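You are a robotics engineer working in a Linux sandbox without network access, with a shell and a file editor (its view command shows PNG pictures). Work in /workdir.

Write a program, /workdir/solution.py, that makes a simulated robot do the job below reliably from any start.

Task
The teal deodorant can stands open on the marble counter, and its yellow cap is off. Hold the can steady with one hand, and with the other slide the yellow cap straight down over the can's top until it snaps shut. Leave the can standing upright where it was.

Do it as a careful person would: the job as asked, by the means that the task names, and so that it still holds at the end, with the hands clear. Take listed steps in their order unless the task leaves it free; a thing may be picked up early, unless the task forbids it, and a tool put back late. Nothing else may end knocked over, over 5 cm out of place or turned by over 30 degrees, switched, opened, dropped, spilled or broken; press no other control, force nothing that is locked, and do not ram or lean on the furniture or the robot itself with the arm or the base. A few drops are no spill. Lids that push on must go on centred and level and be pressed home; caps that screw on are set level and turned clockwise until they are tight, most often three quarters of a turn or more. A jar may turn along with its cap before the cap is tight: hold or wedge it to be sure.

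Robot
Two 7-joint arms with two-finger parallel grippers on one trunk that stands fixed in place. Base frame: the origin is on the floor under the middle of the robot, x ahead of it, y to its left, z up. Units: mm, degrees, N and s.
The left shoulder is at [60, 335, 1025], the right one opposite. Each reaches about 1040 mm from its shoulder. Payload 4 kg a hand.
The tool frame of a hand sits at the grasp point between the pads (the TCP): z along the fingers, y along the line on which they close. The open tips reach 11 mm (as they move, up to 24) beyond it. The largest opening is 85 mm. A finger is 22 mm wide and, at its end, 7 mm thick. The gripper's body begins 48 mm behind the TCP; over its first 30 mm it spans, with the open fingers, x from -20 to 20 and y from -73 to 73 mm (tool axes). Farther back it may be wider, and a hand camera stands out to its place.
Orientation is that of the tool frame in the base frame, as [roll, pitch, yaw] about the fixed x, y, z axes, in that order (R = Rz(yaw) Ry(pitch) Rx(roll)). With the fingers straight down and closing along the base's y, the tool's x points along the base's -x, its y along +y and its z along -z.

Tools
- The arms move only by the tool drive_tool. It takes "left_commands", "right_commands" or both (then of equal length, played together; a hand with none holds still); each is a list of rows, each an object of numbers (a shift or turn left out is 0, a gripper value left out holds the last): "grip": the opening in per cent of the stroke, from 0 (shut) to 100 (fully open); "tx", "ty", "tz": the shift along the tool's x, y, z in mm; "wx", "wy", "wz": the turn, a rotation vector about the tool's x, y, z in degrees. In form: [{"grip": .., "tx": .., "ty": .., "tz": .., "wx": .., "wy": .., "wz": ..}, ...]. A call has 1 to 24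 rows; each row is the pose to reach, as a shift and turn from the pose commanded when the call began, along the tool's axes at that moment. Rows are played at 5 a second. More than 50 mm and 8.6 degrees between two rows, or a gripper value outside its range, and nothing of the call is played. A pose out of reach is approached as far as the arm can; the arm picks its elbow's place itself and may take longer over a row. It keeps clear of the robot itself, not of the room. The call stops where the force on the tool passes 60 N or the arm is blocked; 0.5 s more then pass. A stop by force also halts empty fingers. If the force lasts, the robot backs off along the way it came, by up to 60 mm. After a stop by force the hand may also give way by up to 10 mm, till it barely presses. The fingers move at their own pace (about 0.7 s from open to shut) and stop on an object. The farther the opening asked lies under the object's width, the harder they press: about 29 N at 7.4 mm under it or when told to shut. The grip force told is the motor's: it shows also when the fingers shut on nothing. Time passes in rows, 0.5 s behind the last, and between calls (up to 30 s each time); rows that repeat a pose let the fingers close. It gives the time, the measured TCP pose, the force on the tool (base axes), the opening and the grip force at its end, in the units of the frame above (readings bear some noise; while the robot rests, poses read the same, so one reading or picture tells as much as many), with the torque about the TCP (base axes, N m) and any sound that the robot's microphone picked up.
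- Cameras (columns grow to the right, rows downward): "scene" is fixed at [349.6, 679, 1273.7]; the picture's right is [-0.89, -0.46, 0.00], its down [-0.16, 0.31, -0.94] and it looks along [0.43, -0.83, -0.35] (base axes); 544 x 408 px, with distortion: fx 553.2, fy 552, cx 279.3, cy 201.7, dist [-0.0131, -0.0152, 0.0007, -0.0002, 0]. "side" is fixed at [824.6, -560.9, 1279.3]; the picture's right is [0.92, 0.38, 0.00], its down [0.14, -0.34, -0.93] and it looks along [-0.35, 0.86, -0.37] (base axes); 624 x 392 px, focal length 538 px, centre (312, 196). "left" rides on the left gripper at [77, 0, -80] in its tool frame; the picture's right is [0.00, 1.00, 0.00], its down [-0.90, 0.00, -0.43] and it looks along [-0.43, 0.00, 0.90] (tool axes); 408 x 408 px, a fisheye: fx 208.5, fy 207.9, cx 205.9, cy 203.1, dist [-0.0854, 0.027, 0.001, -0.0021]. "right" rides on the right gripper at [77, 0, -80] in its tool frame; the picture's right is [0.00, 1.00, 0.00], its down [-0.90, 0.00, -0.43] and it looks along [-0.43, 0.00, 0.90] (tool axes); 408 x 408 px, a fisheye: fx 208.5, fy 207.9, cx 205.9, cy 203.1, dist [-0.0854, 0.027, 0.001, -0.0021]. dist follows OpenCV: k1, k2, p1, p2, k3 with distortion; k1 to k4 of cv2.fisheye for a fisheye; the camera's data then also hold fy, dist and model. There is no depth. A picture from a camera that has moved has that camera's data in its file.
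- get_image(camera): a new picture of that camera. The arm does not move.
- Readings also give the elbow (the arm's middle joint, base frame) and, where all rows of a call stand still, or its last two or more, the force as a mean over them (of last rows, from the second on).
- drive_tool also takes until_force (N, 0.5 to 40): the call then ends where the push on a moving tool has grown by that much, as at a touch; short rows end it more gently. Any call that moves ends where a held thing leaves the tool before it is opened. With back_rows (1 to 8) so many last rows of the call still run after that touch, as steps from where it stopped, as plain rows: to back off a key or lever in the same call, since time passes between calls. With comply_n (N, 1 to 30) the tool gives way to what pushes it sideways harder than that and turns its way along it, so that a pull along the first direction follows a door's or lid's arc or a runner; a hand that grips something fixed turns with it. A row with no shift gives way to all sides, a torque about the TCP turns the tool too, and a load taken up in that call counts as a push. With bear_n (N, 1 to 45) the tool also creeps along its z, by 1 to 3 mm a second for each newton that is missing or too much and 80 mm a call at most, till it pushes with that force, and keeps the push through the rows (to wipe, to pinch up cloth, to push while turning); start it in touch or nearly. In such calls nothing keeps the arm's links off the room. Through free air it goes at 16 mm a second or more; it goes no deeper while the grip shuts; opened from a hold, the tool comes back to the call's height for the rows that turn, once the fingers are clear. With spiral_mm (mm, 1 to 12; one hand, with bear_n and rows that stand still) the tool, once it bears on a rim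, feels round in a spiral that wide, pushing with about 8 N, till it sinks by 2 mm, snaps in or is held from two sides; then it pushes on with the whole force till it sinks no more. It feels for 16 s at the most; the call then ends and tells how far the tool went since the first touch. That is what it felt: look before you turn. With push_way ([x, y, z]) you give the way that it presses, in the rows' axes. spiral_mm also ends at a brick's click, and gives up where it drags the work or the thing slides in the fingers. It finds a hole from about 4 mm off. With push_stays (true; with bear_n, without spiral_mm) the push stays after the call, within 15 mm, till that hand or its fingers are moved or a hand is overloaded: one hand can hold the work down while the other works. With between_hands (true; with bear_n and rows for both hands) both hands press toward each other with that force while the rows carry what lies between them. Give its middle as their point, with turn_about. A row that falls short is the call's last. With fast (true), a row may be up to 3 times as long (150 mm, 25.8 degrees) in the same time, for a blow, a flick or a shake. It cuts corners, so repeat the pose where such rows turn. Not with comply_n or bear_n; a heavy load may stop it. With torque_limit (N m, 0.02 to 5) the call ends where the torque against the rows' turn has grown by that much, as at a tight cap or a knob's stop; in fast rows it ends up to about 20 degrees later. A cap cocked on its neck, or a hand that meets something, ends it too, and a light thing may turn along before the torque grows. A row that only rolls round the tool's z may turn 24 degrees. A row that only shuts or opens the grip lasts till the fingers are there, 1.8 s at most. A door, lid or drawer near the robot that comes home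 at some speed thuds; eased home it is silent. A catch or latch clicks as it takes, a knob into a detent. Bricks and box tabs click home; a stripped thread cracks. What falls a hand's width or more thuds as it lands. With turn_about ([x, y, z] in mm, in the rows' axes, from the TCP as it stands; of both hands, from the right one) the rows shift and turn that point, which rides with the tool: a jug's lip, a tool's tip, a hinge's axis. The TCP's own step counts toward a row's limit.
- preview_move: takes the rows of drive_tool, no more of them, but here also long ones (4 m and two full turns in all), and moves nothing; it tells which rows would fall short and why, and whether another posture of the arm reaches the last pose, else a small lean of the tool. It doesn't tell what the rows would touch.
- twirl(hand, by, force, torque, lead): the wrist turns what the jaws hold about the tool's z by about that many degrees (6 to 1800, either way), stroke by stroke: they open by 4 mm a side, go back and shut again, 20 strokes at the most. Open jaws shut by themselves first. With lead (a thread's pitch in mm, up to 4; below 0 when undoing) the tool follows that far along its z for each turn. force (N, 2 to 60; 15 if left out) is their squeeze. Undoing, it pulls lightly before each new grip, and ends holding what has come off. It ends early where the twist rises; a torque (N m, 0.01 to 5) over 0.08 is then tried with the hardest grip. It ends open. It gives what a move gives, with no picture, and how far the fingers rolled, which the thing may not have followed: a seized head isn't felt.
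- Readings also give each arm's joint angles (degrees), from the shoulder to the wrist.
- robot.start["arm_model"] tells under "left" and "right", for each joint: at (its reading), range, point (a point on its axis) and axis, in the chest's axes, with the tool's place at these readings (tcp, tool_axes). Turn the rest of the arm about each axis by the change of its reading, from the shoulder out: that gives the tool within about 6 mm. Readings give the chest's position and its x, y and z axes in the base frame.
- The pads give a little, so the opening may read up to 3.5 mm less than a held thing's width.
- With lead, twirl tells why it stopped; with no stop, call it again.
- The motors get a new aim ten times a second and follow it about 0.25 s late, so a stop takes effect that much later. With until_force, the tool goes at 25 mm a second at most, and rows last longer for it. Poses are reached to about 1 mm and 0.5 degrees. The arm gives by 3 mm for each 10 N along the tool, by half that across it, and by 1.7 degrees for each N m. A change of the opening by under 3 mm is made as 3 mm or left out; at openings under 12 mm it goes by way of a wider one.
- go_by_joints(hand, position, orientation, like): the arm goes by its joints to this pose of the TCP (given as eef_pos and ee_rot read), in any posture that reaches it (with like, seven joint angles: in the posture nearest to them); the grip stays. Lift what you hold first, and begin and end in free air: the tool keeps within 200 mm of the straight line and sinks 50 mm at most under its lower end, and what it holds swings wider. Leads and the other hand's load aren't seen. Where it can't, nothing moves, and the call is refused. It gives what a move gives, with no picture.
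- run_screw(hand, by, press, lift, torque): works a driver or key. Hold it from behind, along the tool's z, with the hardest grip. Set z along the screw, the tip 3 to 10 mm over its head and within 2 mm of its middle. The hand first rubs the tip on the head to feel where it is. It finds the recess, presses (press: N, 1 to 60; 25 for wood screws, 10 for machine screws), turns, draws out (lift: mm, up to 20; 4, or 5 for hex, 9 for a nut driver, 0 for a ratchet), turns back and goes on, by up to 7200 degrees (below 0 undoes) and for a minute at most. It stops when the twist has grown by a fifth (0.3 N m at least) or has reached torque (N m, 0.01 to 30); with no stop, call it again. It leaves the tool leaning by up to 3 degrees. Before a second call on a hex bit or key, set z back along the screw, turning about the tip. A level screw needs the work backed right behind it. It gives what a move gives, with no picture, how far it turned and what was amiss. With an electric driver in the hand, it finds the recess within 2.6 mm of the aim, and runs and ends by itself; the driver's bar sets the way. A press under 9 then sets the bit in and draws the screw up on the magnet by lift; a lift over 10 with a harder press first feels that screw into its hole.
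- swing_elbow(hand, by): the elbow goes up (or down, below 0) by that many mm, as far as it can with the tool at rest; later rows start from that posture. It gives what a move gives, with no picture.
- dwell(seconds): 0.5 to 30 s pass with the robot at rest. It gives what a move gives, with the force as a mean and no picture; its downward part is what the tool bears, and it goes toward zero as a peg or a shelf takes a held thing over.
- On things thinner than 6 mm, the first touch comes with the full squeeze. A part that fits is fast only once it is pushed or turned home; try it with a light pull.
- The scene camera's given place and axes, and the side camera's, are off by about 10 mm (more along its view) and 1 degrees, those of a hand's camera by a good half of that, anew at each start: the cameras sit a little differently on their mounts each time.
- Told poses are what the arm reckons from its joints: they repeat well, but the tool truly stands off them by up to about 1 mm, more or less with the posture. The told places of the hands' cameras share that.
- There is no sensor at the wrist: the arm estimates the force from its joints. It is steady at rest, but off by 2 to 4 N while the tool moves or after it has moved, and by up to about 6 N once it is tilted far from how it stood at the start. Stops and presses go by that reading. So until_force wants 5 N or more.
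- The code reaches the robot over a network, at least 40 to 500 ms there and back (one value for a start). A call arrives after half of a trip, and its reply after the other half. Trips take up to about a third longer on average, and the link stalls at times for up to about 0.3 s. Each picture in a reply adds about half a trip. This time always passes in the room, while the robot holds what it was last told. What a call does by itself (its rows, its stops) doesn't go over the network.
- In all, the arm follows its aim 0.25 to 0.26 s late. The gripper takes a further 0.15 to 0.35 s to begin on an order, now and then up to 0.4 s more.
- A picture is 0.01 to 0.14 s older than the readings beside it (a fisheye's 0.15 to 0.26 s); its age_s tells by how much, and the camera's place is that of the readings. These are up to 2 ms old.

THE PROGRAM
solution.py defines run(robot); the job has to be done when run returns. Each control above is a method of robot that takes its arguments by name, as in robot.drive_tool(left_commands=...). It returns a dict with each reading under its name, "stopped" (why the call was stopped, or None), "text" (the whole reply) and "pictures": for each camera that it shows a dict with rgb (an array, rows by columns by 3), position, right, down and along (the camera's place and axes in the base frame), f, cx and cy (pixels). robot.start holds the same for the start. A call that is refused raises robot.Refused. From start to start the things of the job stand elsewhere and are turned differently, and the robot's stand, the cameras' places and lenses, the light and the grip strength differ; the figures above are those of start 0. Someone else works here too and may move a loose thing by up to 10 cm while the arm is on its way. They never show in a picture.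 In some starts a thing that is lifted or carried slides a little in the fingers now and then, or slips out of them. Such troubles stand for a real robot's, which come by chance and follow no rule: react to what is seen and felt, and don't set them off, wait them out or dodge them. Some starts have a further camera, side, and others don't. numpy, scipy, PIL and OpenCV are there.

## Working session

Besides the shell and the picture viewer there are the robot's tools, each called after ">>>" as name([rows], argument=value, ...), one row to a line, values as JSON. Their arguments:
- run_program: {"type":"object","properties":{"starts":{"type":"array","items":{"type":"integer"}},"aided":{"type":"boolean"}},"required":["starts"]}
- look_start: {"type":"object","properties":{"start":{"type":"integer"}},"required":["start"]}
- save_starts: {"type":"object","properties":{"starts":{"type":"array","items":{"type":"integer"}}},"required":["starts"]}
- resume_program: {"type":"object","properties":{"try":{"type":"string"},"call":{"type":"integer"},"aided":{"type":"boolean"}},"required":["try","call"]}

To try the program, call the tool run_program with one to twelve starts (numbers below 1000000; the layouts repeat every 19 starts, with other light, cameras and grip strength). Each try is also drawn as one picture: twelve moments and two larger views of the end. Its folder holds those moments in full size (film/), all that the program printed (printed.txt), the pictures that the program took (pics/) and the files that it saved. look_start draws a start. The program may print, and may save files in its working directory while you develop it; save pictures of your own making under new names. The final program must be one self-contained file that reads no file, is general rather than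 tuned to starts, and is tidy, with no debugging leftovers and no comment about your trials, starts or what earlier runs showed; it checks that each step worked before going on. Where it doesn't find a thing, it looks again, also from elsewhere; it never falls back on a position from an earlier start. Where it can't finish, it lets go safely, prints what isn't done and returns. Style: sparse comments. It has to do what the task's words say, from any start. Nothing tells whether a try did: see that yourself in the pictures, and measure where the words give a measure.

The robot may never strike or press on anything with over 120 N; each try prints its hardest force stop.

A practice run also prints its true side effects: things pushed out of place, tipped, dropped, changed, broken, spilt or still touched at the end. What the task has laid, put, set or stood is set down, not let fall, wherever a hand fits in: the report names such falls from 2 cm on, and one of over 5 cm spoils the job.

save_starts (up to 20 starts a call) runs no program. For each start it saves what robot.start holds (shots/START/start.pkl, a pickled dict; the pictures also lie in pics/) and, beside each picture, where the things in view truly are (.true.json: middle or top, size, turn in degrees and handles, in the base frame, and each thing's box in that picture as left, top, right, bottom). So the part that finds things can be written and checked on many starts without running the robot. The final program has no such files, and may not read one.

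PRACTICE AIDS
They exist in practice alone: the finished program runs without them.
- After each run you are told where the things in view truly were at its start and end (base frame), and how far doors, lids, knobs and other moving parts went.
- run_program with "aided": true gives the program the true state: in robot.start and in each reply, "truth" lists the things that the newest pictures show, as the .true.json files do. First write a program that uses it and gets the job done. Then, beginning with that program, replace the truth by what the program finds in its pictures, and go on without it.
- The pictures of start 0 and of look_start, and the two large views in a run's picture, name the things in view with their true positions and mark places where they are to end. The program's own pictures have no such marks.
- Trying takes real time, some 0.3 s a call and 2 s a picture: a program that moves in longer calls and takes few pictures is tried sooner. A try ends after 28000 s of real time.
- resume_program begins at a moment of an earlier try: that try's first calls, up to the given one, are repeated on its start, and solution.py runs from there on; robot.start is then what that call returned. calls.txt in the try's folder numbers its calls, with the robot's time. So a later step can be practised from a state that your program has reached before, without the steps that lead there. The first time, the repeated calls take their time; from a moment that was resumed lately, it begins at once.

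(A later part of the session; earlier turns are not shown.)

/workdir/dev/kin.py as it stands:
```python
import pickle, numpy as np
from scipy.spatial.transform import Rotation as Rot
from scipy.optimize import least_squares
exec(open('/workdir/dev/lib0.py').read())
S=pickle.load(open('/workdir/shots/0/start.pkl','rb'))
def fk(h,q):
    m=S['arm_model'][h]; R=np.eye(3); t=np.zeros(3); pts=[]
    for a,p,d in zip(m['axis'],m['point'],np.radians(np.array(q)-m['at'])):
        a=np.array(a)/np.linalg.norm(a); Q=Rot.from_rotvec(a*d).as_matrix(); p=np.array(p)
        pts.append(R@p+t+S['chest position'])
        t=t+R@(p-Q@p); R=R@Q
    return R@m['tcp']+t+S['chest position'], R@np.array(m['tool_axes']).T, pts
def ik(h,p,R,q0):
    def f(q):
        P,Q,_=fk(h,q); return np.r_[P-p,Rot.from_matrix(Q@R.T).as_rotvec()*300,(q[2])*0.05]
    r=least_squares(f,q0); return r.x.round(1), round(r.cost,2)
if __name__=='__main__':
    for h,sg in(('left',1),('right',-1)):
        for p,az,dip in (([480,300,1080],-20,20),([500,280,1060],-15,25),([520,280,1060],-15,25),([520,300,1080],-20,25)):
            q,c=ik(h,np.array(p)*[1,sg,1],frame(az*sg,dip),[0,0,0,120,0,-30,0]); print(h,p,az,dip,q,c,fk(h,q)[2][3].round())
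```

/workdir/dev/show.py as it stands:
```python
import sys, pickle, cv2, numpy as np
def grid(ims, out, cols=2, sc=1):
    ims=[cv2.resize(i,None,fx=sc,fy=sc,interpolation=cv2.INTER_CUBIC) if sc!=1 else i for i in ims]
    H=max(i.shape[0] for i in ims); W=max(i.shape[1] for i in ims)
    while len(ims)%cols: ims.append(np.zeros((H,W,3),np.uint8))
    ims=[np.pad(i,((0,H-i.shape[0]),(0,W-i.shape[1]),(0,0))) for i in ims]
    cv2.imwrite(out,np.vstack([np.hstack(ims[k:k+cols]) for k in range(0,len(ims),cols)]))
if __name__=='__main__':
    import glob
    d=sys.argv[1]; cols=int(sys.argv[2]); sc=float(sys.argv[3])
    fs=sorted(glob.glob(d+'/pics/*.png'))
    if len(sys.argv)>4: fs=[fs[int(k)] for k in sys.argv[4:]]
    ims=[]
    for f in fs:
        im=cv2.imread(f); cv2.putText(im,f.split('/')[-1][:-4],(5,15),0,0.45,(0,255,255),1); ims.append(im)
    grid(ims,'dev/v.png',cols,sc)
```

>>> run_program(starts=[1,7,10,11,12,13,14,16,17,21], aided=true)

```text
start 1: the program ran to its end; ended at 21 s after 4 calls; force stops 0; side effects: none; picture: runs/007_start1/film.png
truly, at the start (base frame, mm): deodorant can middle [671.0, -112.0, 877.0], turned 54.0 degrees
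truly, at the end (base frame, mm): deodorant can middle [671.0, -112.0, 877.0], turned 54.0 degrees; lid middle [760.0, -80.0, 821.0], turned -90.0 degrees; glass cleaner trigger middle [969.0, -329.0, 1025.0], turned to -0.0 degrees (shut 0.0, open 20.0); glass cleaner middle [950.0, -360.0, 935.0], turned -122.0 degrees; room lights switch middle [604.0, -748.0, 1200.0], turned to 5.0 degrees (shut -5.0, open 5.0); surface cleaner trigger middle [961.0, -185.0, 1025.0], turned to -0.0 degrees (shut 0.0, open 20.0)
truly, parts that move: glass cleaner trigger turns from 0 (shut) to 20 (open) degrees: -0 at the start, -0 to -0 on the way, -0 at the end; room lights switch turns from -5 (shut) to 5 (open) degrees: 5 at the start, 5 to 5 on the way, 5 at the end; surface cleaner trigger turns from 0 (shut) to 20 (open) degrees: -0 at the start, -0 to -0 on the way, -0 at the end
1 go_by_joints L survey 9.6s clock 10.6 stopped None []
    left [540.2, 330.5, 1060.3] [179.9, -70.0, -39.9] [1.0, -2.0, 0.4] 85.2 0.1 [-43.4, 19.3, -9.0, 125.5, 91.6, -62.6, -38.1] [157.0, 428.9, 1422.2]
2 go_by_joints R survey 10.2s clock 20.6 stopped None []
    right [540.0, -329.7, 1060.3] [179.8, -70.3, 40.2] [0.0, -0.3, 1.2] 85.2 0.1 [-45.8, 19.8, -12.0, 125.6, 91.5, -61.8, -37.6] [154.0, -435.0, 1420.9]
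3 get_image survey 4.4s clock None stopped None ['left']
4 get_image survey 2.5s clock None stopped None ['right']

start 7: the program ran to its end; ended at 21 s after 4 calls; force stops 0; side effects: none; picture: runs/007_start7/film.png
truly, at the start (base frame, mm): deodorant can middle [733.0, 41.0, 877.0], turned -141.0 degrees
truly, at the end (base frame, mm): deodorant can middle [733.0, 41.0, 877.0], turned -141.0 degrees; glass cleaner trigger middle [919.0, -329.0, 1025.0], turned to -0.0 degrees (shut 0.0, open 20.0); lid middle [710.0, -80.0, 821.0], turned -90.0 degrees; glass cleaner middle [900.0, -360.0, 935.0], turned -122.0 degrees; surface cleaner trigger middle [911.0, -185.0, 1025.0], turned to -0.0 degrees (shut 0.0, open 20.0); surface cleaner middle [900.0, -220.0, 935.0], turned -108.0 degrees; room lights switch middle [554.0, -748.0, 1200.0], turned to 5.0 degrees (shut -5.0, open 5.0); rust remover trigger middle [883.0, -49.0, 1025.0], turned to -0.0 degrees (shut 0.0, open 20.0); rust remover middle [875.0, -85.0, 935.0], turned -102.0 degrees
truly, parts that move: surface cleaner trigger turns from 0 (shut) to 20 (open) degrees: -0 at the start, -0 to -0 on the way, -0 at the end; room lights switch turns from -5 (shut) to 5 (open) degrees: 5 at the start, 5 to 5 on the way, 5 at the end; rust remover trigger turns from 0 (shut) to 20 (open) degrees: -0 at the start, -0 to -0 on the way, -0 at the end; glass cleaner trigger turns from 0 (shut) to 20 (open) degrees: -0 at the start, -0 to -0 on the way, -0 at the end
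1 go_by_joints L survey 9.7s clock 10.6 stopped None []
    left [540.1, 330.0, 1060.0] [-179.5, -70.2, -40.5] [0.3, 0.1, 1.4] 85.1 0.0 [-43.7, 19.6, -9.3, 125.6, 91.4, -62.7, -37.4] [157.1, 431.0, 1422.2]
2 go_by_joints R survey 11.0s clock 20.5 stopped None []
    right [539.9, -329.7, 1060.3] [179.6, -69.8, 40.4] [-2.0, -1.9, -4.4] 85.1 0.1 [-45.3, 19.4, -11.5, 125.4, 91.9, -61.6, -38.2] [154.1, -432.1, 1422.0]
3 get_image survey 3.6s clock None stopped None ['left']
4 get_image survey 2.6s clock None stopped None ['right']

start 10: the program ran to its end; ended at 23 s after 4 calls; force stops 0; side effects: none; picture: runs/007_start10/film.png
truly, at the start (base frame, mm): deodorant can middle [873.0, 79.0, 877.0], turned 129.0 degrees
truly, at the end (base frame, mm): deodorant can middle [873.0, 79.0, 877.0], turned 129.0 degrees; room lights switch middle [654.0, -698.0, 1200.0], turned to 5.0 degrees (shut -5.0, open 5.0); basin downlight switch middle [740.0, -698.0, 1200.0], turned to 5.0 degrees (shut -5.0, open 5.0)
truly, parts that move: room lights switch turns from -5 (shut) to 5 (open) degrees: 5 at the start, 5 to 5 on the way, 5 at the end; basin downlight switch turns from -5 (shut) to 5 (open) degrees: 5 at the start, 5 to 5 on the way, 5 at the end
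1 go_by_joints L survey 10.5s clock 11.0 stopped None []
    left [540.1, 330.2, 1060.2] [179.4, -69.9, -39.5] [-0.2, -5.3, -2.6] 85.0 0.1 [-42.9, 19.4, -8.4, 125.3, 91.8, -62.9, -38.5] [158.0, 427.9, 1421.9]
2 go_by_joints R survey 10.3s clock 21.3 stopped None []
    right [540.2, -330.1, 1060.0] [179.7, -70.2, 40.3] [-0.5, 0.9, 0.4] 85.0 0.1 [-43.5, 19.6, -9.2, 125.6, 91.4, -62.7, -37.6] [158.0, -430.0, 1422.1]
3 get_image survey 2.4s clock None stopped None ['left']
4 get_image survey 1.2s clock None stopped None ['right']

start 11: the program ran to its end; ended at 22 s after 4 calls; force stops 0; side effects: none; picture: runs/007_start11/film.png
truly, at the start (base frame, mm): deodorant can middle [602.0, 23.0, 877.0], turned 106.0 degrees; lid middle [710.0, -130.0, 821.0], turned -90.0 degrees
truly, at the end (base frame, mm): deodorant can middle [602.0, 23.0, 877.0], turned 106.0 degrees; lid middle [710.0, -130.0, 821.0], turned -90.0 degrees; glass cleaner trigger middle [919.0, -379.0, 1025.0], turned to -0.0 degrees (shut 0.0, open 20.0); surface cleaner trigger middle [911.0, -235.0, 1025.0], turned to -0.0 degrees (shut 0.0, open 20.0); surface cleaner middle [900.0, -270.0, 935.0], turned -108.0 degrees; glass cleaner middle [900.0, -410.0, 935.0], turned -122.0 degrees; rust remover trigger middle [883.0, -99.0, 1025.0], turned to -0.0 degrees (shut 0.0, open 20.0); rust remover middle [875.0, -135.0, 935.0], turned -102.0 degrees; top drawer unit drawer middle [732.0, -313.0, 657.0], slid to 0.0 (shut 0.0, open 333.0)
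truly, parts that move: surface cleaner trigger turns from 0 (shut) to 20 (open) degrees: -0 at the start, -0 to -0 on the way, -0 at the end; rust remover trigger turns from 0 (shut) to 20 (open) degrees: -0 at the start, -0 to -0 on the way, -0 at the end; top drawer unit drawer slides from 0 (shut) to 333 (open) mm: 0 at the start, 0 to 0 on the way, 0 at the end; glass cleaner trigger turns from 0 (shut) to 20 (open) degrees: -0 at the start, -0 to -0 on the way, -0 at the end
1 go_by_joints L survey 10.5s clock 11.4 stopped None []
    left [539.6, 330.3, 1059.9] [-179.7, -69.8, -40.0] [0.9, -0.5, 1.4] 85.2 0.0 [-45.0, 19.2, -11.0, 125.7, 91.6, -61.6, -38.0] [153.0, 430.9, 1423.2]
2 go_by_joints R survey 11.2s clock 21.2 stopped None []
    right [540.2, -330.2, 1059.4] [179.4, -70.1, 40.6] [6.4, 1.4, 0.2] 85.2 0.1 [-45.4, 19.8, -11.5, 125.5, 91.7, -61.9, -37.5] [155.0, -434.1, 1421.0]
3 get_image survey 2.8s clock None stopped None ['left']
4 get_image survey 2.2s clock None stopped None ['right']

start 12: the program ran to its end; ended at 26 s after 4 calls; force stops 0; side effects: none; picture: runs/007_start12/film.png
truly, at the start (base frame, mm): deodorant can middle [833.0, -86.0, 877.0], turned -40.0 degrees
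truly, at the end (base frame, mm): deodorant can middle [833.0, -86.0, 877.0], turned -40.0 degrees; room lights switch middle [604.0, -698.0, 1200.0], turned to 5.0 degrees (shut -5.0, open 5.0); basin downlight switch middle [690.0, -698.0, 1200.0], turned to 5.0 degrees (shut -5.0, open 5.0); glass cleaner trigger middle [969.0, -279.0, 1025.0], turned to -0.0 degrees (shut 0.0, open 20.0); lid middle [760.0, -30.0, 821.0], turned -90.0 degrees; glass cleaner middle [950.0, -310.0, 935.0], turned -122.0 degrees
truly, parts that move: room lights switch turns from -5 (shut) to 5 (open) degrees: 5 at the start, 5 to 5 on the way, 5 at the end; basin downlight switch turns from -5 (shut) to 5 (open) degrees: 5 at the start, 5 to 5 on the way, 5 at the end; glass cleaner trigger turns from 0 (shut) to 20 (open) degrees: -0 at the start, -0 to -0 on the way, -0 at the end
1 go_by_joints L survey 11.3s clock 12.3 stopped None []
    left [540.2, 330.3, 1060.3] [-179.8, -70.0, -40.3] [0.8, -2.5, -1.4] 85.3 0.1 [-45.9, 19.7, -12.1, 125.2, 92.1, -61.6, -38.2] [154.1, 434.9, 1421.0]
2 go_by_joints R survey 13.3s clock 24.6 stopped None []
    right [539.8, -329.9, 1060.0] [179.5, -70.0, 40.4] [0.7, 0.0, -1.2] 85.3 0.1 [-43.6, 19.3, -9.3, 125.7, 91.3, -62.4, -37.6] [155.8, -429.0, 1422.0]
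3 get_image survey 2.5s clock None stopped None ['left']
4 get_image survey 2.3s clock None stopped None ['right']

start 13: the program ran to its end; ended at 23 s after 4 calls; force stops 0; side effects: none; picture: runs/007_start13/film.png
truly, at the start (base frame, mm): deodorant can middle [595.0, 301.0, 877.0], turned 78.0 degrees
truly, at the end (base frame, mm): deodorant can middle [595.0, 301.0, 877.0], turned 78.0 degrees; glass cleaner trigger middle [919.0, -279.0, 1025.0], turned to -0.0 degrees (shut 0.0, open 20.0); glass cleaner middle [900.0, -310.0, 935.0], turned -122.0 degrees; room lights switch middle [554.0, -698.0, 1200.0], turned to 5.0 degrees (shut -5.0, open 5.0); basin downlight switch middle [640.0, -698.0, 1200.0], turned to 5.0 degrees (shut -5.0, open 5.0); lid middle [710.0, -30.0, 821.0], turned -90.0 degrees; surface cleaner trigger middle [911.0, -135.0, 1025.0], turned to -0.0 degrees (shut 0.0, open 20.0); surface cleaner middle [900.0, -170.0, 935.0], turned -108.0 degrees
truly, parts that move: glass cleaner trigger turns from 0 (shut) to 20 (open) degrees: -0 at the start, -0 to -0 on the way, -0 at the end; basin downlight switch turns from -5 (shut) to 5 (open) degrees: 5 at the start, 5 to 5 on the way, 5 at the end; surface cleaner trigger turns from 0 (shut) to 20 (open) degrees: -0 at the start, -0 to -0 on the way, -0 at the end; room lights switch turns from -5 (shut) to 5 (open) degrees: 5 at the start, 5 to 5 on the way, 5 at the end
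1 go_by_joints L survey 12.1s clock 12.0 stopped None []
    left [540.0, 330.1, 1059.9] [179.9, -70.0, -39.9] [-1.4, 1.2, 3.3] 85.3 0.0 [-43.8, 19.4, -9.4, 125.5, 91.7, -62.6, -38.0] [157.1, 430.0, 1422.1]
2 go_by_joints R survey 10.4s clock 22.4 stopped None []
    right [540.1, -329.7, 1059.6] [179.2, -70.1, 40.8] [-1.2, -4.0, -0.6] 85.3 0.0 [-42.9, 19.5, -8.3, 125.6, 91.3, -63.0, -37.4] [158.9, -429.0, 1422.0]
3 get_image survey 1.3s clock None stopped None ['left']
4 get_image survey 1.1s clock None stopped None ['right']

start 14: the program ran to its end; ended at 22 s after 4 calls; force stops 0; side effects: none; picture: runs/007_start14/film.png
truly, at the start (base frame, mm): deodorant can middle [873.0, 70.0, 877.0], turned 54.0 degrees
truly, at the end (base frame, mm): deodorant can middle [873.0, 70.0, 877.0], turned 54.0 degrees; lid middle [810.0, -80.0, 821.0], turned -90.0 degrees
1 go_by_joints L survey 12.5s clock 10.8 stopped None []
    left [540.0, 330.4, 1059.9] [179.5, -69.8, -39.6] [0.5, -1.6, -1.2] 85.3 0.1 [-42.6, 19.3, -8.1, 125.4, 91.8, -62.9, -38.5] [158.0, 427.9, 1422.0]
2 go_by_joints R survey 11.0s clock 21.1 stopped None []
    right [540.4, -329.9, 1060.2] [179.7, -69.8, 40.3] [1.2, 1.2, 0.8] 85.3 0.1 [-44.9, 19.4, -11.0, 125.3, 91.9, -61.8, -38.3] [154.0, -432.1, 1422.0]
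3 get_image survey 1.3s clock None stopped None ['left']
4 get_image survey 0.9s clock None stopped None ['right']

start 16: the program crashed; ended at 0 s after 1 calls; force stops 0; side effects: none; picture: runs/007_start16/film.png
truly, at the start (base frame, mm): deodorant can middle [843.0, 264.0, 877.0], turned 107.0 degrees
truly, at the end (base frame, mm): deodorant can middle [843.0, 264.0, 877.0], turned 107.0 degrees
Traceback (most recent call last):
  File "solution.py", line 54, in run
    g.joints('left',[540,330,1060],frame(-40,20),like=[-35,19,0,128,95,-65,-50],tag='L survey')
    ~~~~~~~~^^^^^^^^^^^^^^^^^^^^^^^^^^^^^^^^^^^^^^^^^^^^^^^^^^^^^^^^^^^^^^^^^^^^^^^^^^^^^^^^^^^
  File "solution.py", line 44, in joints
    r=s.call('go_by_joints',tag,hand=h,position=[float(v) for v in p],orientation=[float(v) for v in Rot.from_matrix(R).as_euler('xyz',degrees=True)],**k)
  File "solution.py", line 16, in call
    r=getattr(s.r,name)(**k)
Refused: it found no way there; nothing moved

start 17: the program ran to its end; ended at 22 s after 4 calls; force stops 0; side effects: none; picture: runs/007_start17/film.png
truly, at the start (base frame, mm): deodorant can middle [854.0, 205.0, 877.0], turned -124.0 degrees
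truly, at the end (base frame, mm): deodorant can middle [854.0, 205.0, 877.0], turned -124.0 degrees; lid middle [760.0, -80.0, 821.0], turned -90.0 degrees; glass cleaner trigger middle [969.0, -329.0, 1025.0], turned to -0.0 degrees (shut 0.0, open 20.0); glass cleaner middle [950.0, -360.0, 935.0], turned -122.0 degrees; room lights switch middle [604.0, -748.0, 1200.0], turned to 5.0 degrees (shut -5.0, open 5.0); surface cleaner trigger middle [961.0, -185.0, 1025.0], turned to -0.0 degrees (shut 0.0, open 20.0)
truly, parts that move: glass cleaner trigger turns from 0 (shut) to 20 (open) degrees: -0 at the start, -0 to -0 on the way, -0 at the end; room lights switch turns from -5 (shut) to 5 (open) degrees: 5 at the start, 5 to 5 on the way, 5 at the end; surface cleaner trigger turns from 0 (shut) to 20 (open) degrees: -0 at the start, -0 to -0 on the way, -0 at the end
1 go_by_joints L survey 11.0s clock 10.7 stopped None []
    left [540.0, 329.9, 1060.0] [179.7, -70.1, -39.7] [2.5, 2.4, -2.7] 85.1 0.1 [-42.9, 19.4, -8.4, 125.6, 91.5, -63.0, -37.9] [158.0, 429.0, 1422.1]
2 go_by_joints R survey 9.3s clock 21.2 stopped None []
    right [539.8, -329.8, 1060.3] [179.4, -70.2, 40.5] [-0.1, 0.5, 1.8] 85.1 0.1 [-43.9, 19.4, -9.5, 125.7, 91.3, -62.6, -37.5] [155.9, -430.0, 1422.0]
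3 get_image survey 1.3s clock None stopped None ['left']
4 get_image survey 1.0s clock None stopped None ['right']

start 21: the program ran to its end; ended at 22 s after 4 calls; force stops 0; side effects: none; picture: runs/007_start21/film.png
truly, at the start (base frame, mm): deodorant can middle [802.0, 63.0, 877.0], turned -123.0 degrees
truly, at the end (base frame, mm): deodorant can middle [802.0, 63.0, 877.0], turned -123.0 degrees; lid middle [810.0, -80.0, 821.0], turned -90.0 degrees
1 go_by_joints L survey 13.0s clock 11.9 stopped None []
    left [540.1, 329.5, 1059.8] [-179.8, -70.0, -39.9] [-4.2, -1.0, 3.6] 85.3 0.1 [-44.5, 19.4, -10.5, 125.7, 91.4, -62.0, -37.8] [155.0, 430.8, 1421.9]
2 go_by_joints R survey 10.5s clock 22.0 stopped None []
    right [539.7, -330.1, 1059.6] [179.2, -69.9, 40.7] [2.3, -0.2, 2.4] 85.3 0.0 [-43.0, 19.3, -8.5, 125.7, 91.5, -62.7, -37.7] [157.1, -427.8, 1421.8]
3 get_image survey 1.8s clock None stopped None ['left']
4 get_image survey 1.1s clock None stopped None ['right']
```

```bash
cd /workdir; python3 - <<'E'
import sys; sys.path.insert(0,'dev')
from kin import *
qe=np.array([-43,19.4,-9,125.5,91.7,-62.6,-38])
for i in range(19):
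    s=pickle.load(open(f'shots/{i}/start.pkl','rb'))
    o=[]
    for h in('left','right'):
        q0=np.array(s[h+'_joint angles']); P=np.array([fk(h,q0+(qe-q0)*t)[0] for t in np.linspace(0,1,30)])
        d=P[-1]-P[0]; t=np.clip((P-P[0])@d/(d@d),0,1); dev=np.linalg.norm(P-P[0]-t[:,None]*d,axis=1).max()
        o+=[q0.round().astype(int).tolist(),round(dev),round(P[:,2].min()),round(P[:,0].max())]
    print(i,*o)
E
python3 - <<'E'
import sys,glob,cv2; sys.path.insert(0,'/workdir/dev')
from show import grid
ims=[]
for s in (1,10,11,12,13,17):
    for f in sorted(glob.glob(f'/workdir/runs/007_start{s}/pics/*.png'))[-2:]:
        im=cv2.imread(f)[20:330]; cv2.putText(im,f'{s} '+f.split('_')[-1][:-4],(5,15),0,0.45,(0,255,255),1); ims.append(im)
grid(ims,'/workdir/dev/v.png',4,1)
E
```

```text
0 [2, 9, -21, 78, 3, 93, 157] 203 1058 684 [17, 23, -23, 76, 9, 83, 141] 180 1045 716
1 [28, 7, -8, 80, 1, 93, 144] 173 1057 691 [-53, 19, -91, 80, 20, 100, 145] 173 1057 677
2 [30, 4, -3, 77, 0, 99, 148] 189 1058 688 [11, 4, -23, 80, 2, 96, 146] 178 1058 683
3 [3, 11, -23, 79, 4, 90, 154] 192 1058 688 [38, 11, -1, 74, 0, 95, 141] 185 1057 707
4 [1, 13, -28, 84, 6, 84, 151] 174 1057 684 [30, 7, -5, 74, 1, 99, 145] 192 1057 698
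5 [6, 14, -25, 76, 6, 91, 150] 194 1057 699 [-21, 15, -56, 78, 12, 93, 147] 182 1058 691
6 [6, 15, -25, 78, 6, 88, 149] 185 1057 698 [19, 2, -11, 81, 0, 98, 150] 184 1058 678
7 [26, 3, -6, 80, 0, 97, 148] 181 1058 683 [-33, 17, -69, 82, 16, 91, 145] 168 1057 681
8 [0, 17, -36, 81, 10, 85, 145] 170 1056 695 [-1, 15, -34, 74, 8, 94, 148] 196 1058 703
9 [115, -20, 94, 86, 20, 92, 160] 243 1055 658 [14, 21, -26, 72, 9, 89, 142] 191 1055 721
10 [31, 2, 0, 77, 0, 101, 149] 194 1058 685 [18, 4, -17, 80, 1, 95, 146] 177 1058 684
11 [6, 19, -31, 79, 10, 85, 144] 174 1055 703 [-31, 19, -70, 86, 18, 87, 142] 153 1056 677
12 [0, 15, -32, 73, 8, 94, 149] 198 1058 704 [-4, 14, -35, 78, 8, 91, 150] 187 1058 693
13 [2, 2, -10, 81, 0, 97, 168] 228 1058 663 [38, 13, -3, 73, 0, 94, 140] 185 1057 711
14 [34, 7, -1, 72, 0, 100, 145] 197 1057 702 [0, 19, -38, 78, 12, 87, 142] 175 1056 704
15 [8, 11, -17, 77, 3, 92, 155] 201 1057 691 [36, 10, -2, 74, 0, 96, 142] 186 1057 704
16 [-3, 3, -17, 88, 1, 89, 166] 201 1058 657 [34, 8, -2, 80, 0, 92, 143] 173 1057 693
17 [-16, 9, -39, 90, 6, 84, 157] 172 1058 664 [36, 10, -2, 75, 0, 95, 141] 183 1057 705
18 [-37, 12, -65, 87, 11, 87, 152] 168 1058 667 [-2, 22, -43, 82, 15, 82, 139] 162 1042 698
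```

View /workdir/dev/v.png

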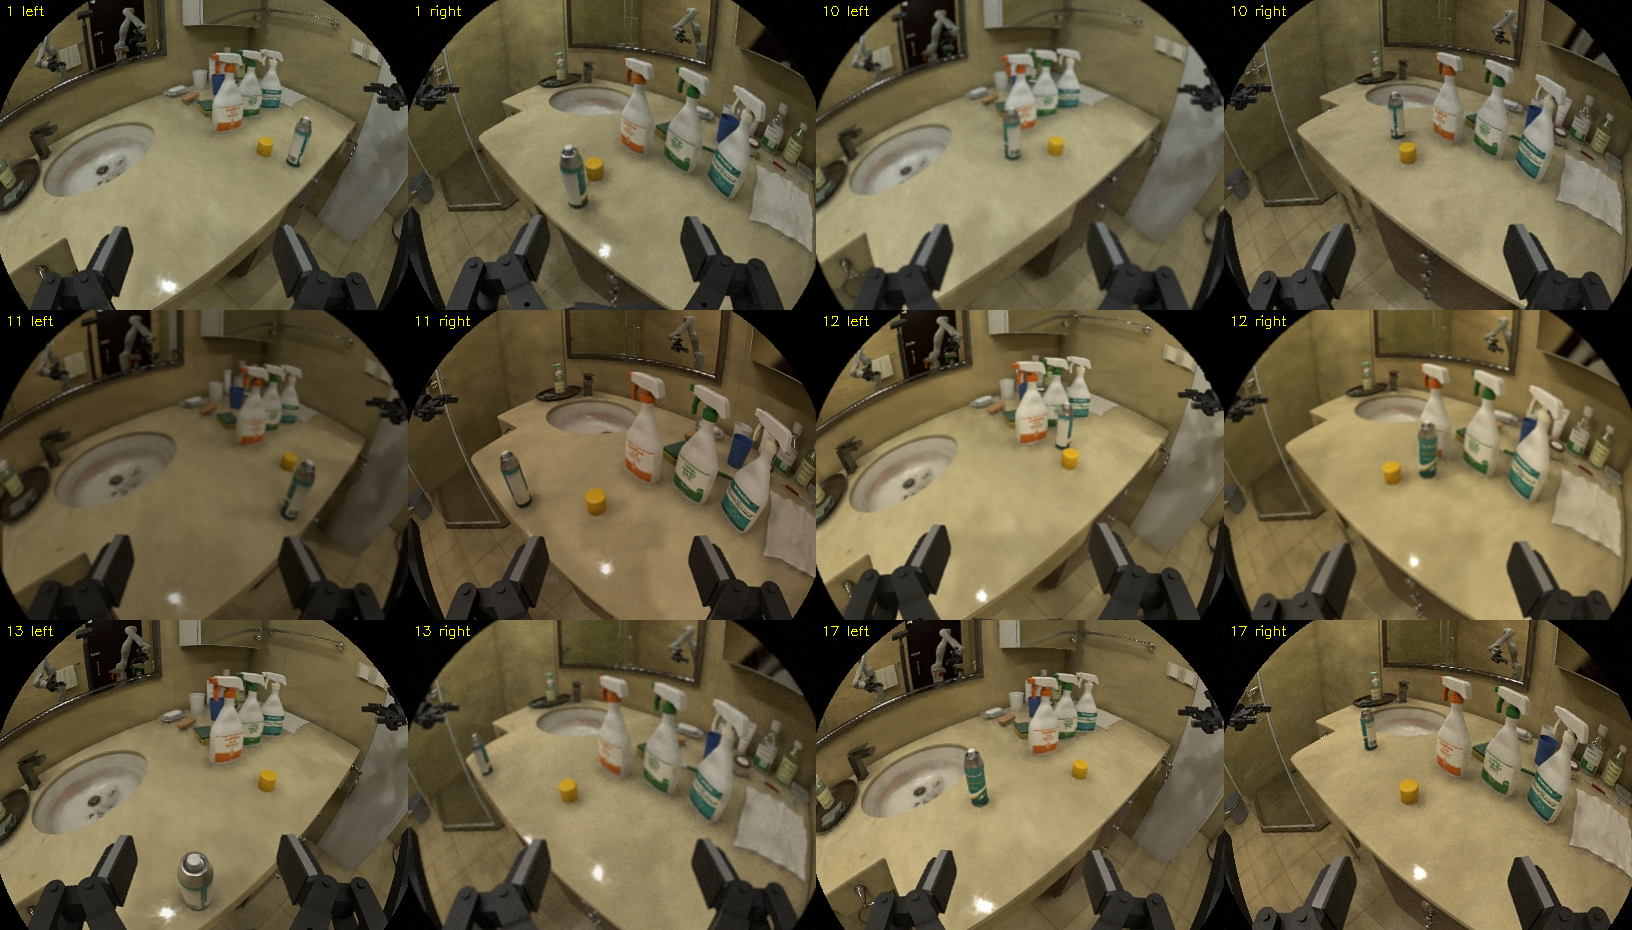

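```bash
cd /workdir; python3 - <<'E'
import sys,glob,cv2,numpy as np; sys.path.insert(0,'/workdir/dev')
from show import grid
P='/workdir/runs/003_start0/pics/'
def c(n,x,y,w=170,h=230): 
    im=cv2.imread(P+n+'.png')[y:y+h,x:x+w]; return np.clip(im*1.4,0,255).astype(np.uint8)
grid([c('006_left',120,60),c('032_left',120,0),c('048_left',120,0),c('018_right',115,130),c('023_right',115,170),c('060_right',105,100)],'/workdir/dev/v.png',3,2.6)
E
ls runs/003_start0/pics | grep png | tr '\n' ' '
```

```text
000_left.png 000_right.png 000_scene.png 000_side.png 006_left.png 009_left.png 011_left.png 014_left.png 018_right.png 020_right.png 023_right.png 025_right.png 028_right.png 029_left.png 031_right.png 032_left.png 033_side.png 036_left.png 041_left.png 044_left.png 048_left.png 052_left.png 054_left.png 059_left.png 060_right.png 
```

View /workdir/dev/v.png

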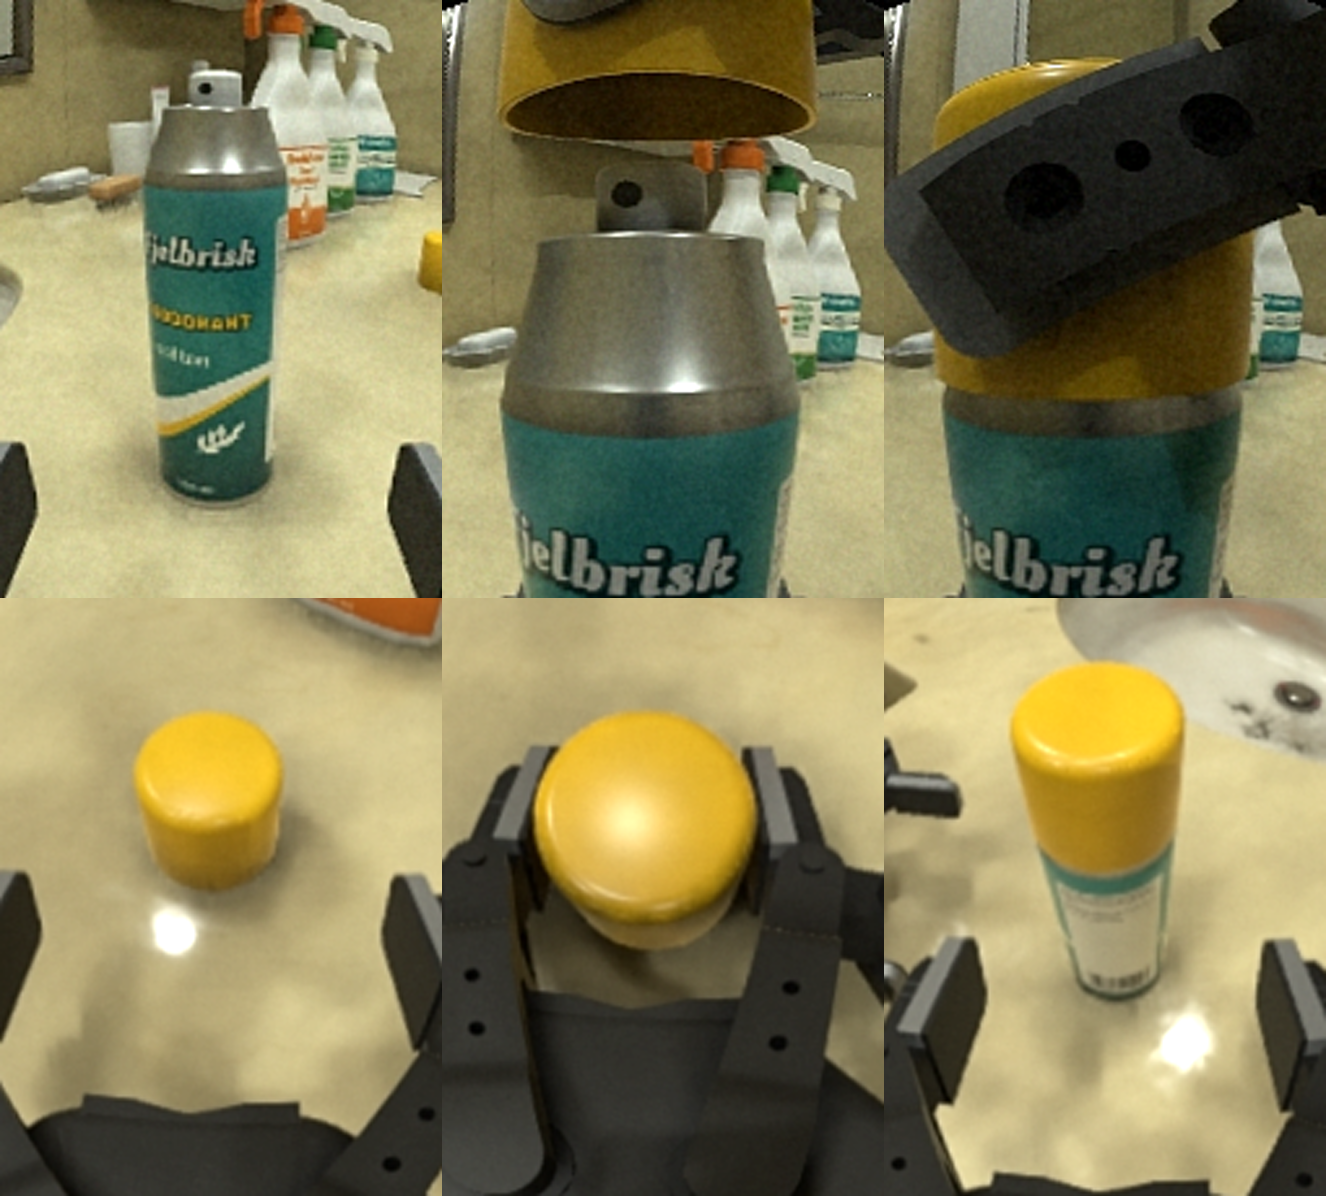

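```bash
cd /workdir; cat > dev/vision.py <<'E'
"""Hold the deodorant can with one hand and snap its cap on with the other."""
import cv2
import numpy as np
from scipy import ndimage
from scipy.spatial.transform import Rotation

UP = np.array([0.0, 0.0, 1.0])
HANDS = ("left", "right")

COUNTER = 800.0
RADIUS = 24.0
CAP_HEIGHT = 43.0
SEAT = 123.0  # height of the shut cap's rim over the can's foot
CAN_HEIGHT = 154.0
LABEL = (4.0, 118.0)
CAP_PROFILE = ((24.0, 0.0), (24.0, 38.5), (23.4, 40.7), (21.8, 42.4), (19.5, 43.0))


def unit(v):
    return v / np.linalg.norm(v, axis=-1, keepdims=True)


def turn(rotvec):
    return Rotation.from_rotvec(rotvec).as_matrix()


def ramp(value, zero, one):
    return np.clip((value - zero) / (one - zero), 0.0, 1.0)


def rings(profile, count=72):
    angle = np.linspace(0, 2 * np.pi, count, endpoint=False)
    return np.vstack([np.c_[r * np.cos(angle), r * np.sin(angle), np.full(count, z)] for r, z in profile])


# ---------------------------------------------------------------- pictures

class View:
    """A fisheye picture of a hand camera, with colours measured against the counter's."""

    def __init__(self, picture, shift=0.0, white=None):
        self.rgb = picture["rgb"].astype(np.float32)
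        self.position = np.asarray(picture["position"], float) + shift
        self.axes = np.array([picture[key] for key in ("right", "down", "along")], float)
        self.focal = np.array([picture["f"], picture.get("fy", picture["f"])])
        self.centre = np.array([picture["cx"], picture["cy"]])
        self.dist = np.asarray(picture["dist"], float)[:4]
        self.white = self.counter_colour() if white is None else white
        self.colour = cv2.GaussianBlur(self.rgb, (0, 0), 0.7) / self.white
        r, g, b = np.moveaxis(self.colour + 0.03, 2, 0)
        self.yellow = ramp(b / g, 0.68, 0.5) * ramp(r / g, 1.9, 1.65) * ramp(r / g, 0.85, 0.95) * ramp(g, 0.12, 0.2)
        self.teal = ramp(r / g, 0.85, 0.5) * ramp(b / g, 0.8, 0.95) * ramp(b / g, 2.4, 2.0)
        self.foreign = ramp(np.hypot(np.log(b / g), np.log(r / g)), 0.07, 0.2)
        self.yellow_step = r + g - 2 * b
        self.teal_step = g + b - 2 * r

    def counter_colour(self):
        x, y = np.meshgrid(np.arange(600, 820, 10), np.arange(-400, 400, 10))
        pixels = self.project(np.c_[x.ravel(), y.ravel(), np.full(x.size, COUNTER)])
        u, v = np.rint(pixels[self.inside(pixels)]).astype(int).T
        colours = self.rgb[v, u]
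        light = colours.sum(1)
        return np.median(colours[light >= np.median(light)], axis=0).astype(np.float32)

    def bend(self, angle):
        return angle * np.polyval([*self.dist[::-1], 1.0], angle ** 2)

    def project(self, points):
        p = (points - self.position) @ self.axes.T
        across = np.maximum(np.hypot(p[..., 0], p[..., 1]), 1e-6)
        angle = np.minimum(np.arctan2(across, p[..., 2]), 1.5)
        return p[..., :2] * (self.bend(angle) / across)[..., None] * self.focal + self.centre

    def ray(self, pixel):
        p = (np.asarray(pixel) - self.centre) / self.focal
        across = max(np.hypot(*p), 1e-6)
        table = np.linspace(0, 1.5, 200)
        angle = np.interp(across, self.bend(table), table)
        return np.r_[p / across * np.sin(angle), np.cos(angle)] @ self.axes

    def inside(self, pixels, margin=3):
        size = np.array(self.rgb.shape[1::-1])
        in_circle = np.linalg.norm((pixels - self.centre) / self.focal, axis=-1) < 1.02
        return in_circle & (pixels >= margin).all(-1) & (pixels < size - margin).all(-1)

    @staticmethod
    def sample(image, pixels):
        return ndimage.map_coordinates(image, [pixels[..., 1], pixels[..., 0]], order=1, mode="nearest")


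def outline(points, eye, spacing=2.5):
    """Points along the outline of a convex body seen from eye, each with the outline's direction."""
    ahead = unit(points.mean(0) - eye)
    side = unit(np.cross(ahead, np.eye(3)[np.argmin(np.abs(ahead))]))
    rays = points - eye
    flat = np.c_[rays @ side, rays @ np.cross(ahead, side)] / (rays @ ahead)[:, None]
    hull = points[cv2.convexHull(1000 * flat.astype(np.float32), returnPoints=False).ravel()]
    hull = np.vstack([hull, hull[:1]])
    steps = np.diff(hull, axis=0)
    length = np.r_[0, np.cumsum(np.linalg.norm(steps, axis=1))]
    at = np.arange(0, length[-1], spacing)
    edge = np.searchsorted(length, at, side="right") - 1
    along = unit(steps[edge])
    return hull[edge] + (at - length[edge])[:, None] * along, along


def find_edges(view, image, points, along, reach):
    """Near each outline point, the place where image falls most steeply outwards."""
    pixels = view.project(points)
    tangent = unit(view.project(points + 0.5 * along) - pixels)
    normal = np.c_[tangent[:, 1], -tangent[:, 0]]
    offsets = np.arange(-reach - 1.5, reach + 1.51, 0.5)
    line = pixels[:, None] + offsets[:, None] * normal[:, None]
    profile = sum(view.sample(image, line + k * tangent[:, None]) for k in (-1, 0, 1)) / 3
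    fall = profile[:, :-4] - profile[:, 4:]
    offsets = offsets[2:-2]
    best = np.argmax((fall * (1 - 0.4 * (offsets / reach) ** 2))[:, 1:-1], axis=1) + 1
    before, peak, after = (fall[np.arange(len(best)), best + k] for k in (-1, 0, 1))
    bulge = 2 * peak - before - after
    offset = offsets[best] + np.clip(0.25 * (after - before) / np.maximum(bulge, 1e-6), -0.5, 0.5)
    found = pixels + offset[:, None] * normal
    return found, normal, np.where((bulge > 0) & view.inside(found), peak, 0.0)


def fit_outline(view, shape, origin, axes, freedom, reaches=(8, 6, 4, 3, 2, 2)):
    """Move a body till its outline lies on the picture's edges.

    shape(eye) gives (image, least step, points, directions) for each part of the outline, in the
    body's axes; freedom is the expected error of the shift (mm) and the turn (radians).
    Returns the origin, the axes and the share of the outline that has found its edge.
    """
    freedom = np.asarray(freedom, float)
    change = np.zeros(6)

    def place(c):
        return origin + c[:3] * freedom[:3], turn(c[3:] * freedom[3:]) @ axes

    share = 0.0
    for reach in reaches:
        at, frame = place(change)
        parts = []
        for image, least, points, along in shape((view.position - at) @ frame):
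            found, normal, step = find_edges(view, image, at + points @ frame.T, along @ frame.T, reach)
            parts.append((points, found, normal, ramp(step, 0.5 * least, 1.5 * least), view.inside(found)))
        points, found, normal, trust, seen = map(np.concatenate, zip(*parts))
        if seen.sum() < 10:
            return origin, axes, 0.0

        def misfit(c):
            at, frame = place(c)
            return ((view.project(at + points @ frame.T) - found) * normal).sum(1)

        for _ in range(4):
            error = misfit(change)
            slope = np.stack([(misfit(change + 1e-3 * e) - error) / 1e-3 for e in np.eye(6)], axis=1)
            weight = 0.4 * trust / (1 + (error / (0.35 * reach)) ** 2) ** 2
            change -= np.linalg.solve(slope.T * weight @ slope + np.eye(6), slope.T @ (weight * error) + change)
        share = ((np.abs(misfit(change)) < 1.2) & (trust > 0.3))[seen].mean()
    return (*place(change), share)


def can_shape(view, lowest=0.0):
    body = rings([(RADIUS, z) for z in LABEL])

    def shape(eye):
        points, along = outline(body, eye)
        sides = (points[:, 2] > lowest) & (points[:, 2] < LABEL[1] - 0.5)
        band = rings([(RADIUS, LABEL[1])], 60)
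        band = band[band[:, :2] @ eye[:2] > 1.5 * RADIUS ** 2]
        return [(view.teal_step, 0.1, points[sides], along[sides]),
                (view.teal_step, 0.1, band, unit(np.cross(UP, band)))]
    return shape


def cap_shape(view, highest=np.inf, lowest=-np.inf):
    body = rings(CAP_PROFILE)

    def shape(eye):
        points, along = outline(body, eye, 2.0)
        keep = (points[:, 2] < highest) & (points[:, 2] > lowest)
        return [(view.yellow_step, 0.12, points[keep], along[keep])]
    return shape


def finger_shape(view, dark):
    def shape(eye):
        parts = []
        for side in (1, -1):
            tip = np.array([[x, side * y, z] for x in (-11, 11) for y in (42.5, 49.5) for z in (-26, 11)], float)
            points, along = outline(tip, eye, 1.5)
            free = points[:, 2] > -20
            parts.append((dark, 0.12, points[free], along[free]))
        return parts
    return shape
E
cat > dev/util.py <<'E'
import pickle, json, glob, numpy as np, cv2, sys
sys.path.insert(0,'/workdir/dev')
from show import grid
from scipy.spatial.transform import Rotation
def tool(st,h): return np.array(st[h+'_eef_pos'],float), Rotation.from_euler('xyz',st[h+'_ee_rot'],degrees=True).as_matrix()
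def pics(run):
    """list of (index, cam, picture, readings, truth, tag)"""
    log=pickle.load(open(f'/workdir/runs/{run}/log.pkl','rb')); st=None; out=[]
    for i,d in enumerate(log):
        if 'left_eef_pos' in d: st=d
        for c,p in d.get('pictures',{}).items():
            if c in('left','right'): out.append((i,c,p,st,{t['name']:t for t in d.get('truth',[])},d.get('tag')))
    return out
def draw(view,shape,o,A,sc=3,crop=70,gain=1.0,size=None):
    im=cv2.resize(np.clip(view.rgb[...,::-1]*gain,0,255).astype(np.uint8),None,fx=sc,fy=sc,interpolation=cv2.INTER_CUBIC)
    al=[]
    for _,_,p,t in shape((view.position-o)@A):
        px=view.project(o+p@A.T); al.append(px)
        for u,v in px: cv2.circle(im,(int(round((u+.5)*sc-.5)),int(round((v+.5)*sc-.5))),1,(0,0,255),-1)
    al=np.vstack(al); c=(al.min(0)+al.max(0))/2
    w,h=size or (crop,crop)
    x=int(np.clip(c[0]-w,0,408-2*w)*sc); y=int(np.clip(c[1]-h,0,408-2*h)*sc)
    return im[y:y+int(2*h*sc),x:x+int(2*w*sc)].copy()
E
cat > dev/t1.py <<'E'
from util import *; from vision import *
ims=[];res=[]
for i in range(19):
    s=pickle.load(open(f'/workdir/shots/{i}/start.pkl','rb'))
    for h in HANDS:
        v=View(s['pictures'][h]); p,R=tool(s,h)
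        sh=finger_shape(v,-v.colour.mean(2))
        o,A,q=fit_outline(v,sh,p,R,[4,4,4,.008,.008,.008],(16,12,8,6,4,3,2,2))
        res.append(np.r_[(o-p)@R,np.degrees(Rotation.from_matrix(R.T@A).as_rotvec()),q])
        if i in(0,3,11,16): ims.append(draw(v,sh,o,A,3,size=(130,45),gain=1.3))
res=np.array(res); np.set_printoptions(precision=2,suppress=True); print(res[:8]); print(res.mean(0),res.std(0),res.min(0),res.max(0))
grid(ims,'/workdir/dev/v.png',2)
E
cd dev; python3 t1.py
```

```text
[[  4.51  -4.05   5.32   0.11  -0.02  -0.04   0.65]
 [ -0.93  -7.14   7.1    0.06  -0.01   0.     0.62]
 [  0.11  -2.4   -3.52   0.13   0.01  -0.1    0.6 ]
 [ -1.11   0.02   8.22  -0.11   0.02   0.07   0.66]
 [ -2.35  -2.4    1.35   0.28  -0.    -0.17   0.53]
 [ -8.03  -3.99  -4.22  -0.05   0.03   0.06   0.55]
 [  1.13  -5.22 -12.14   0.21  -0.    -0.11   0.63]
 [ -2.25   5.8    4.78   0.09  -0.    -0.09   0.39]]
[ 0.49 -0.61 -0.94  0.03  0.   -0.01  0.59] [4.12 3.41 6.56 0.15 0.01 0.11 0.05] [-11.36  -7.62 -15.33  -0.3   -0.02  -0.26   0.39] [ 9.12  5.8  11.86  0.35  0.04  0.24  0.66]
```

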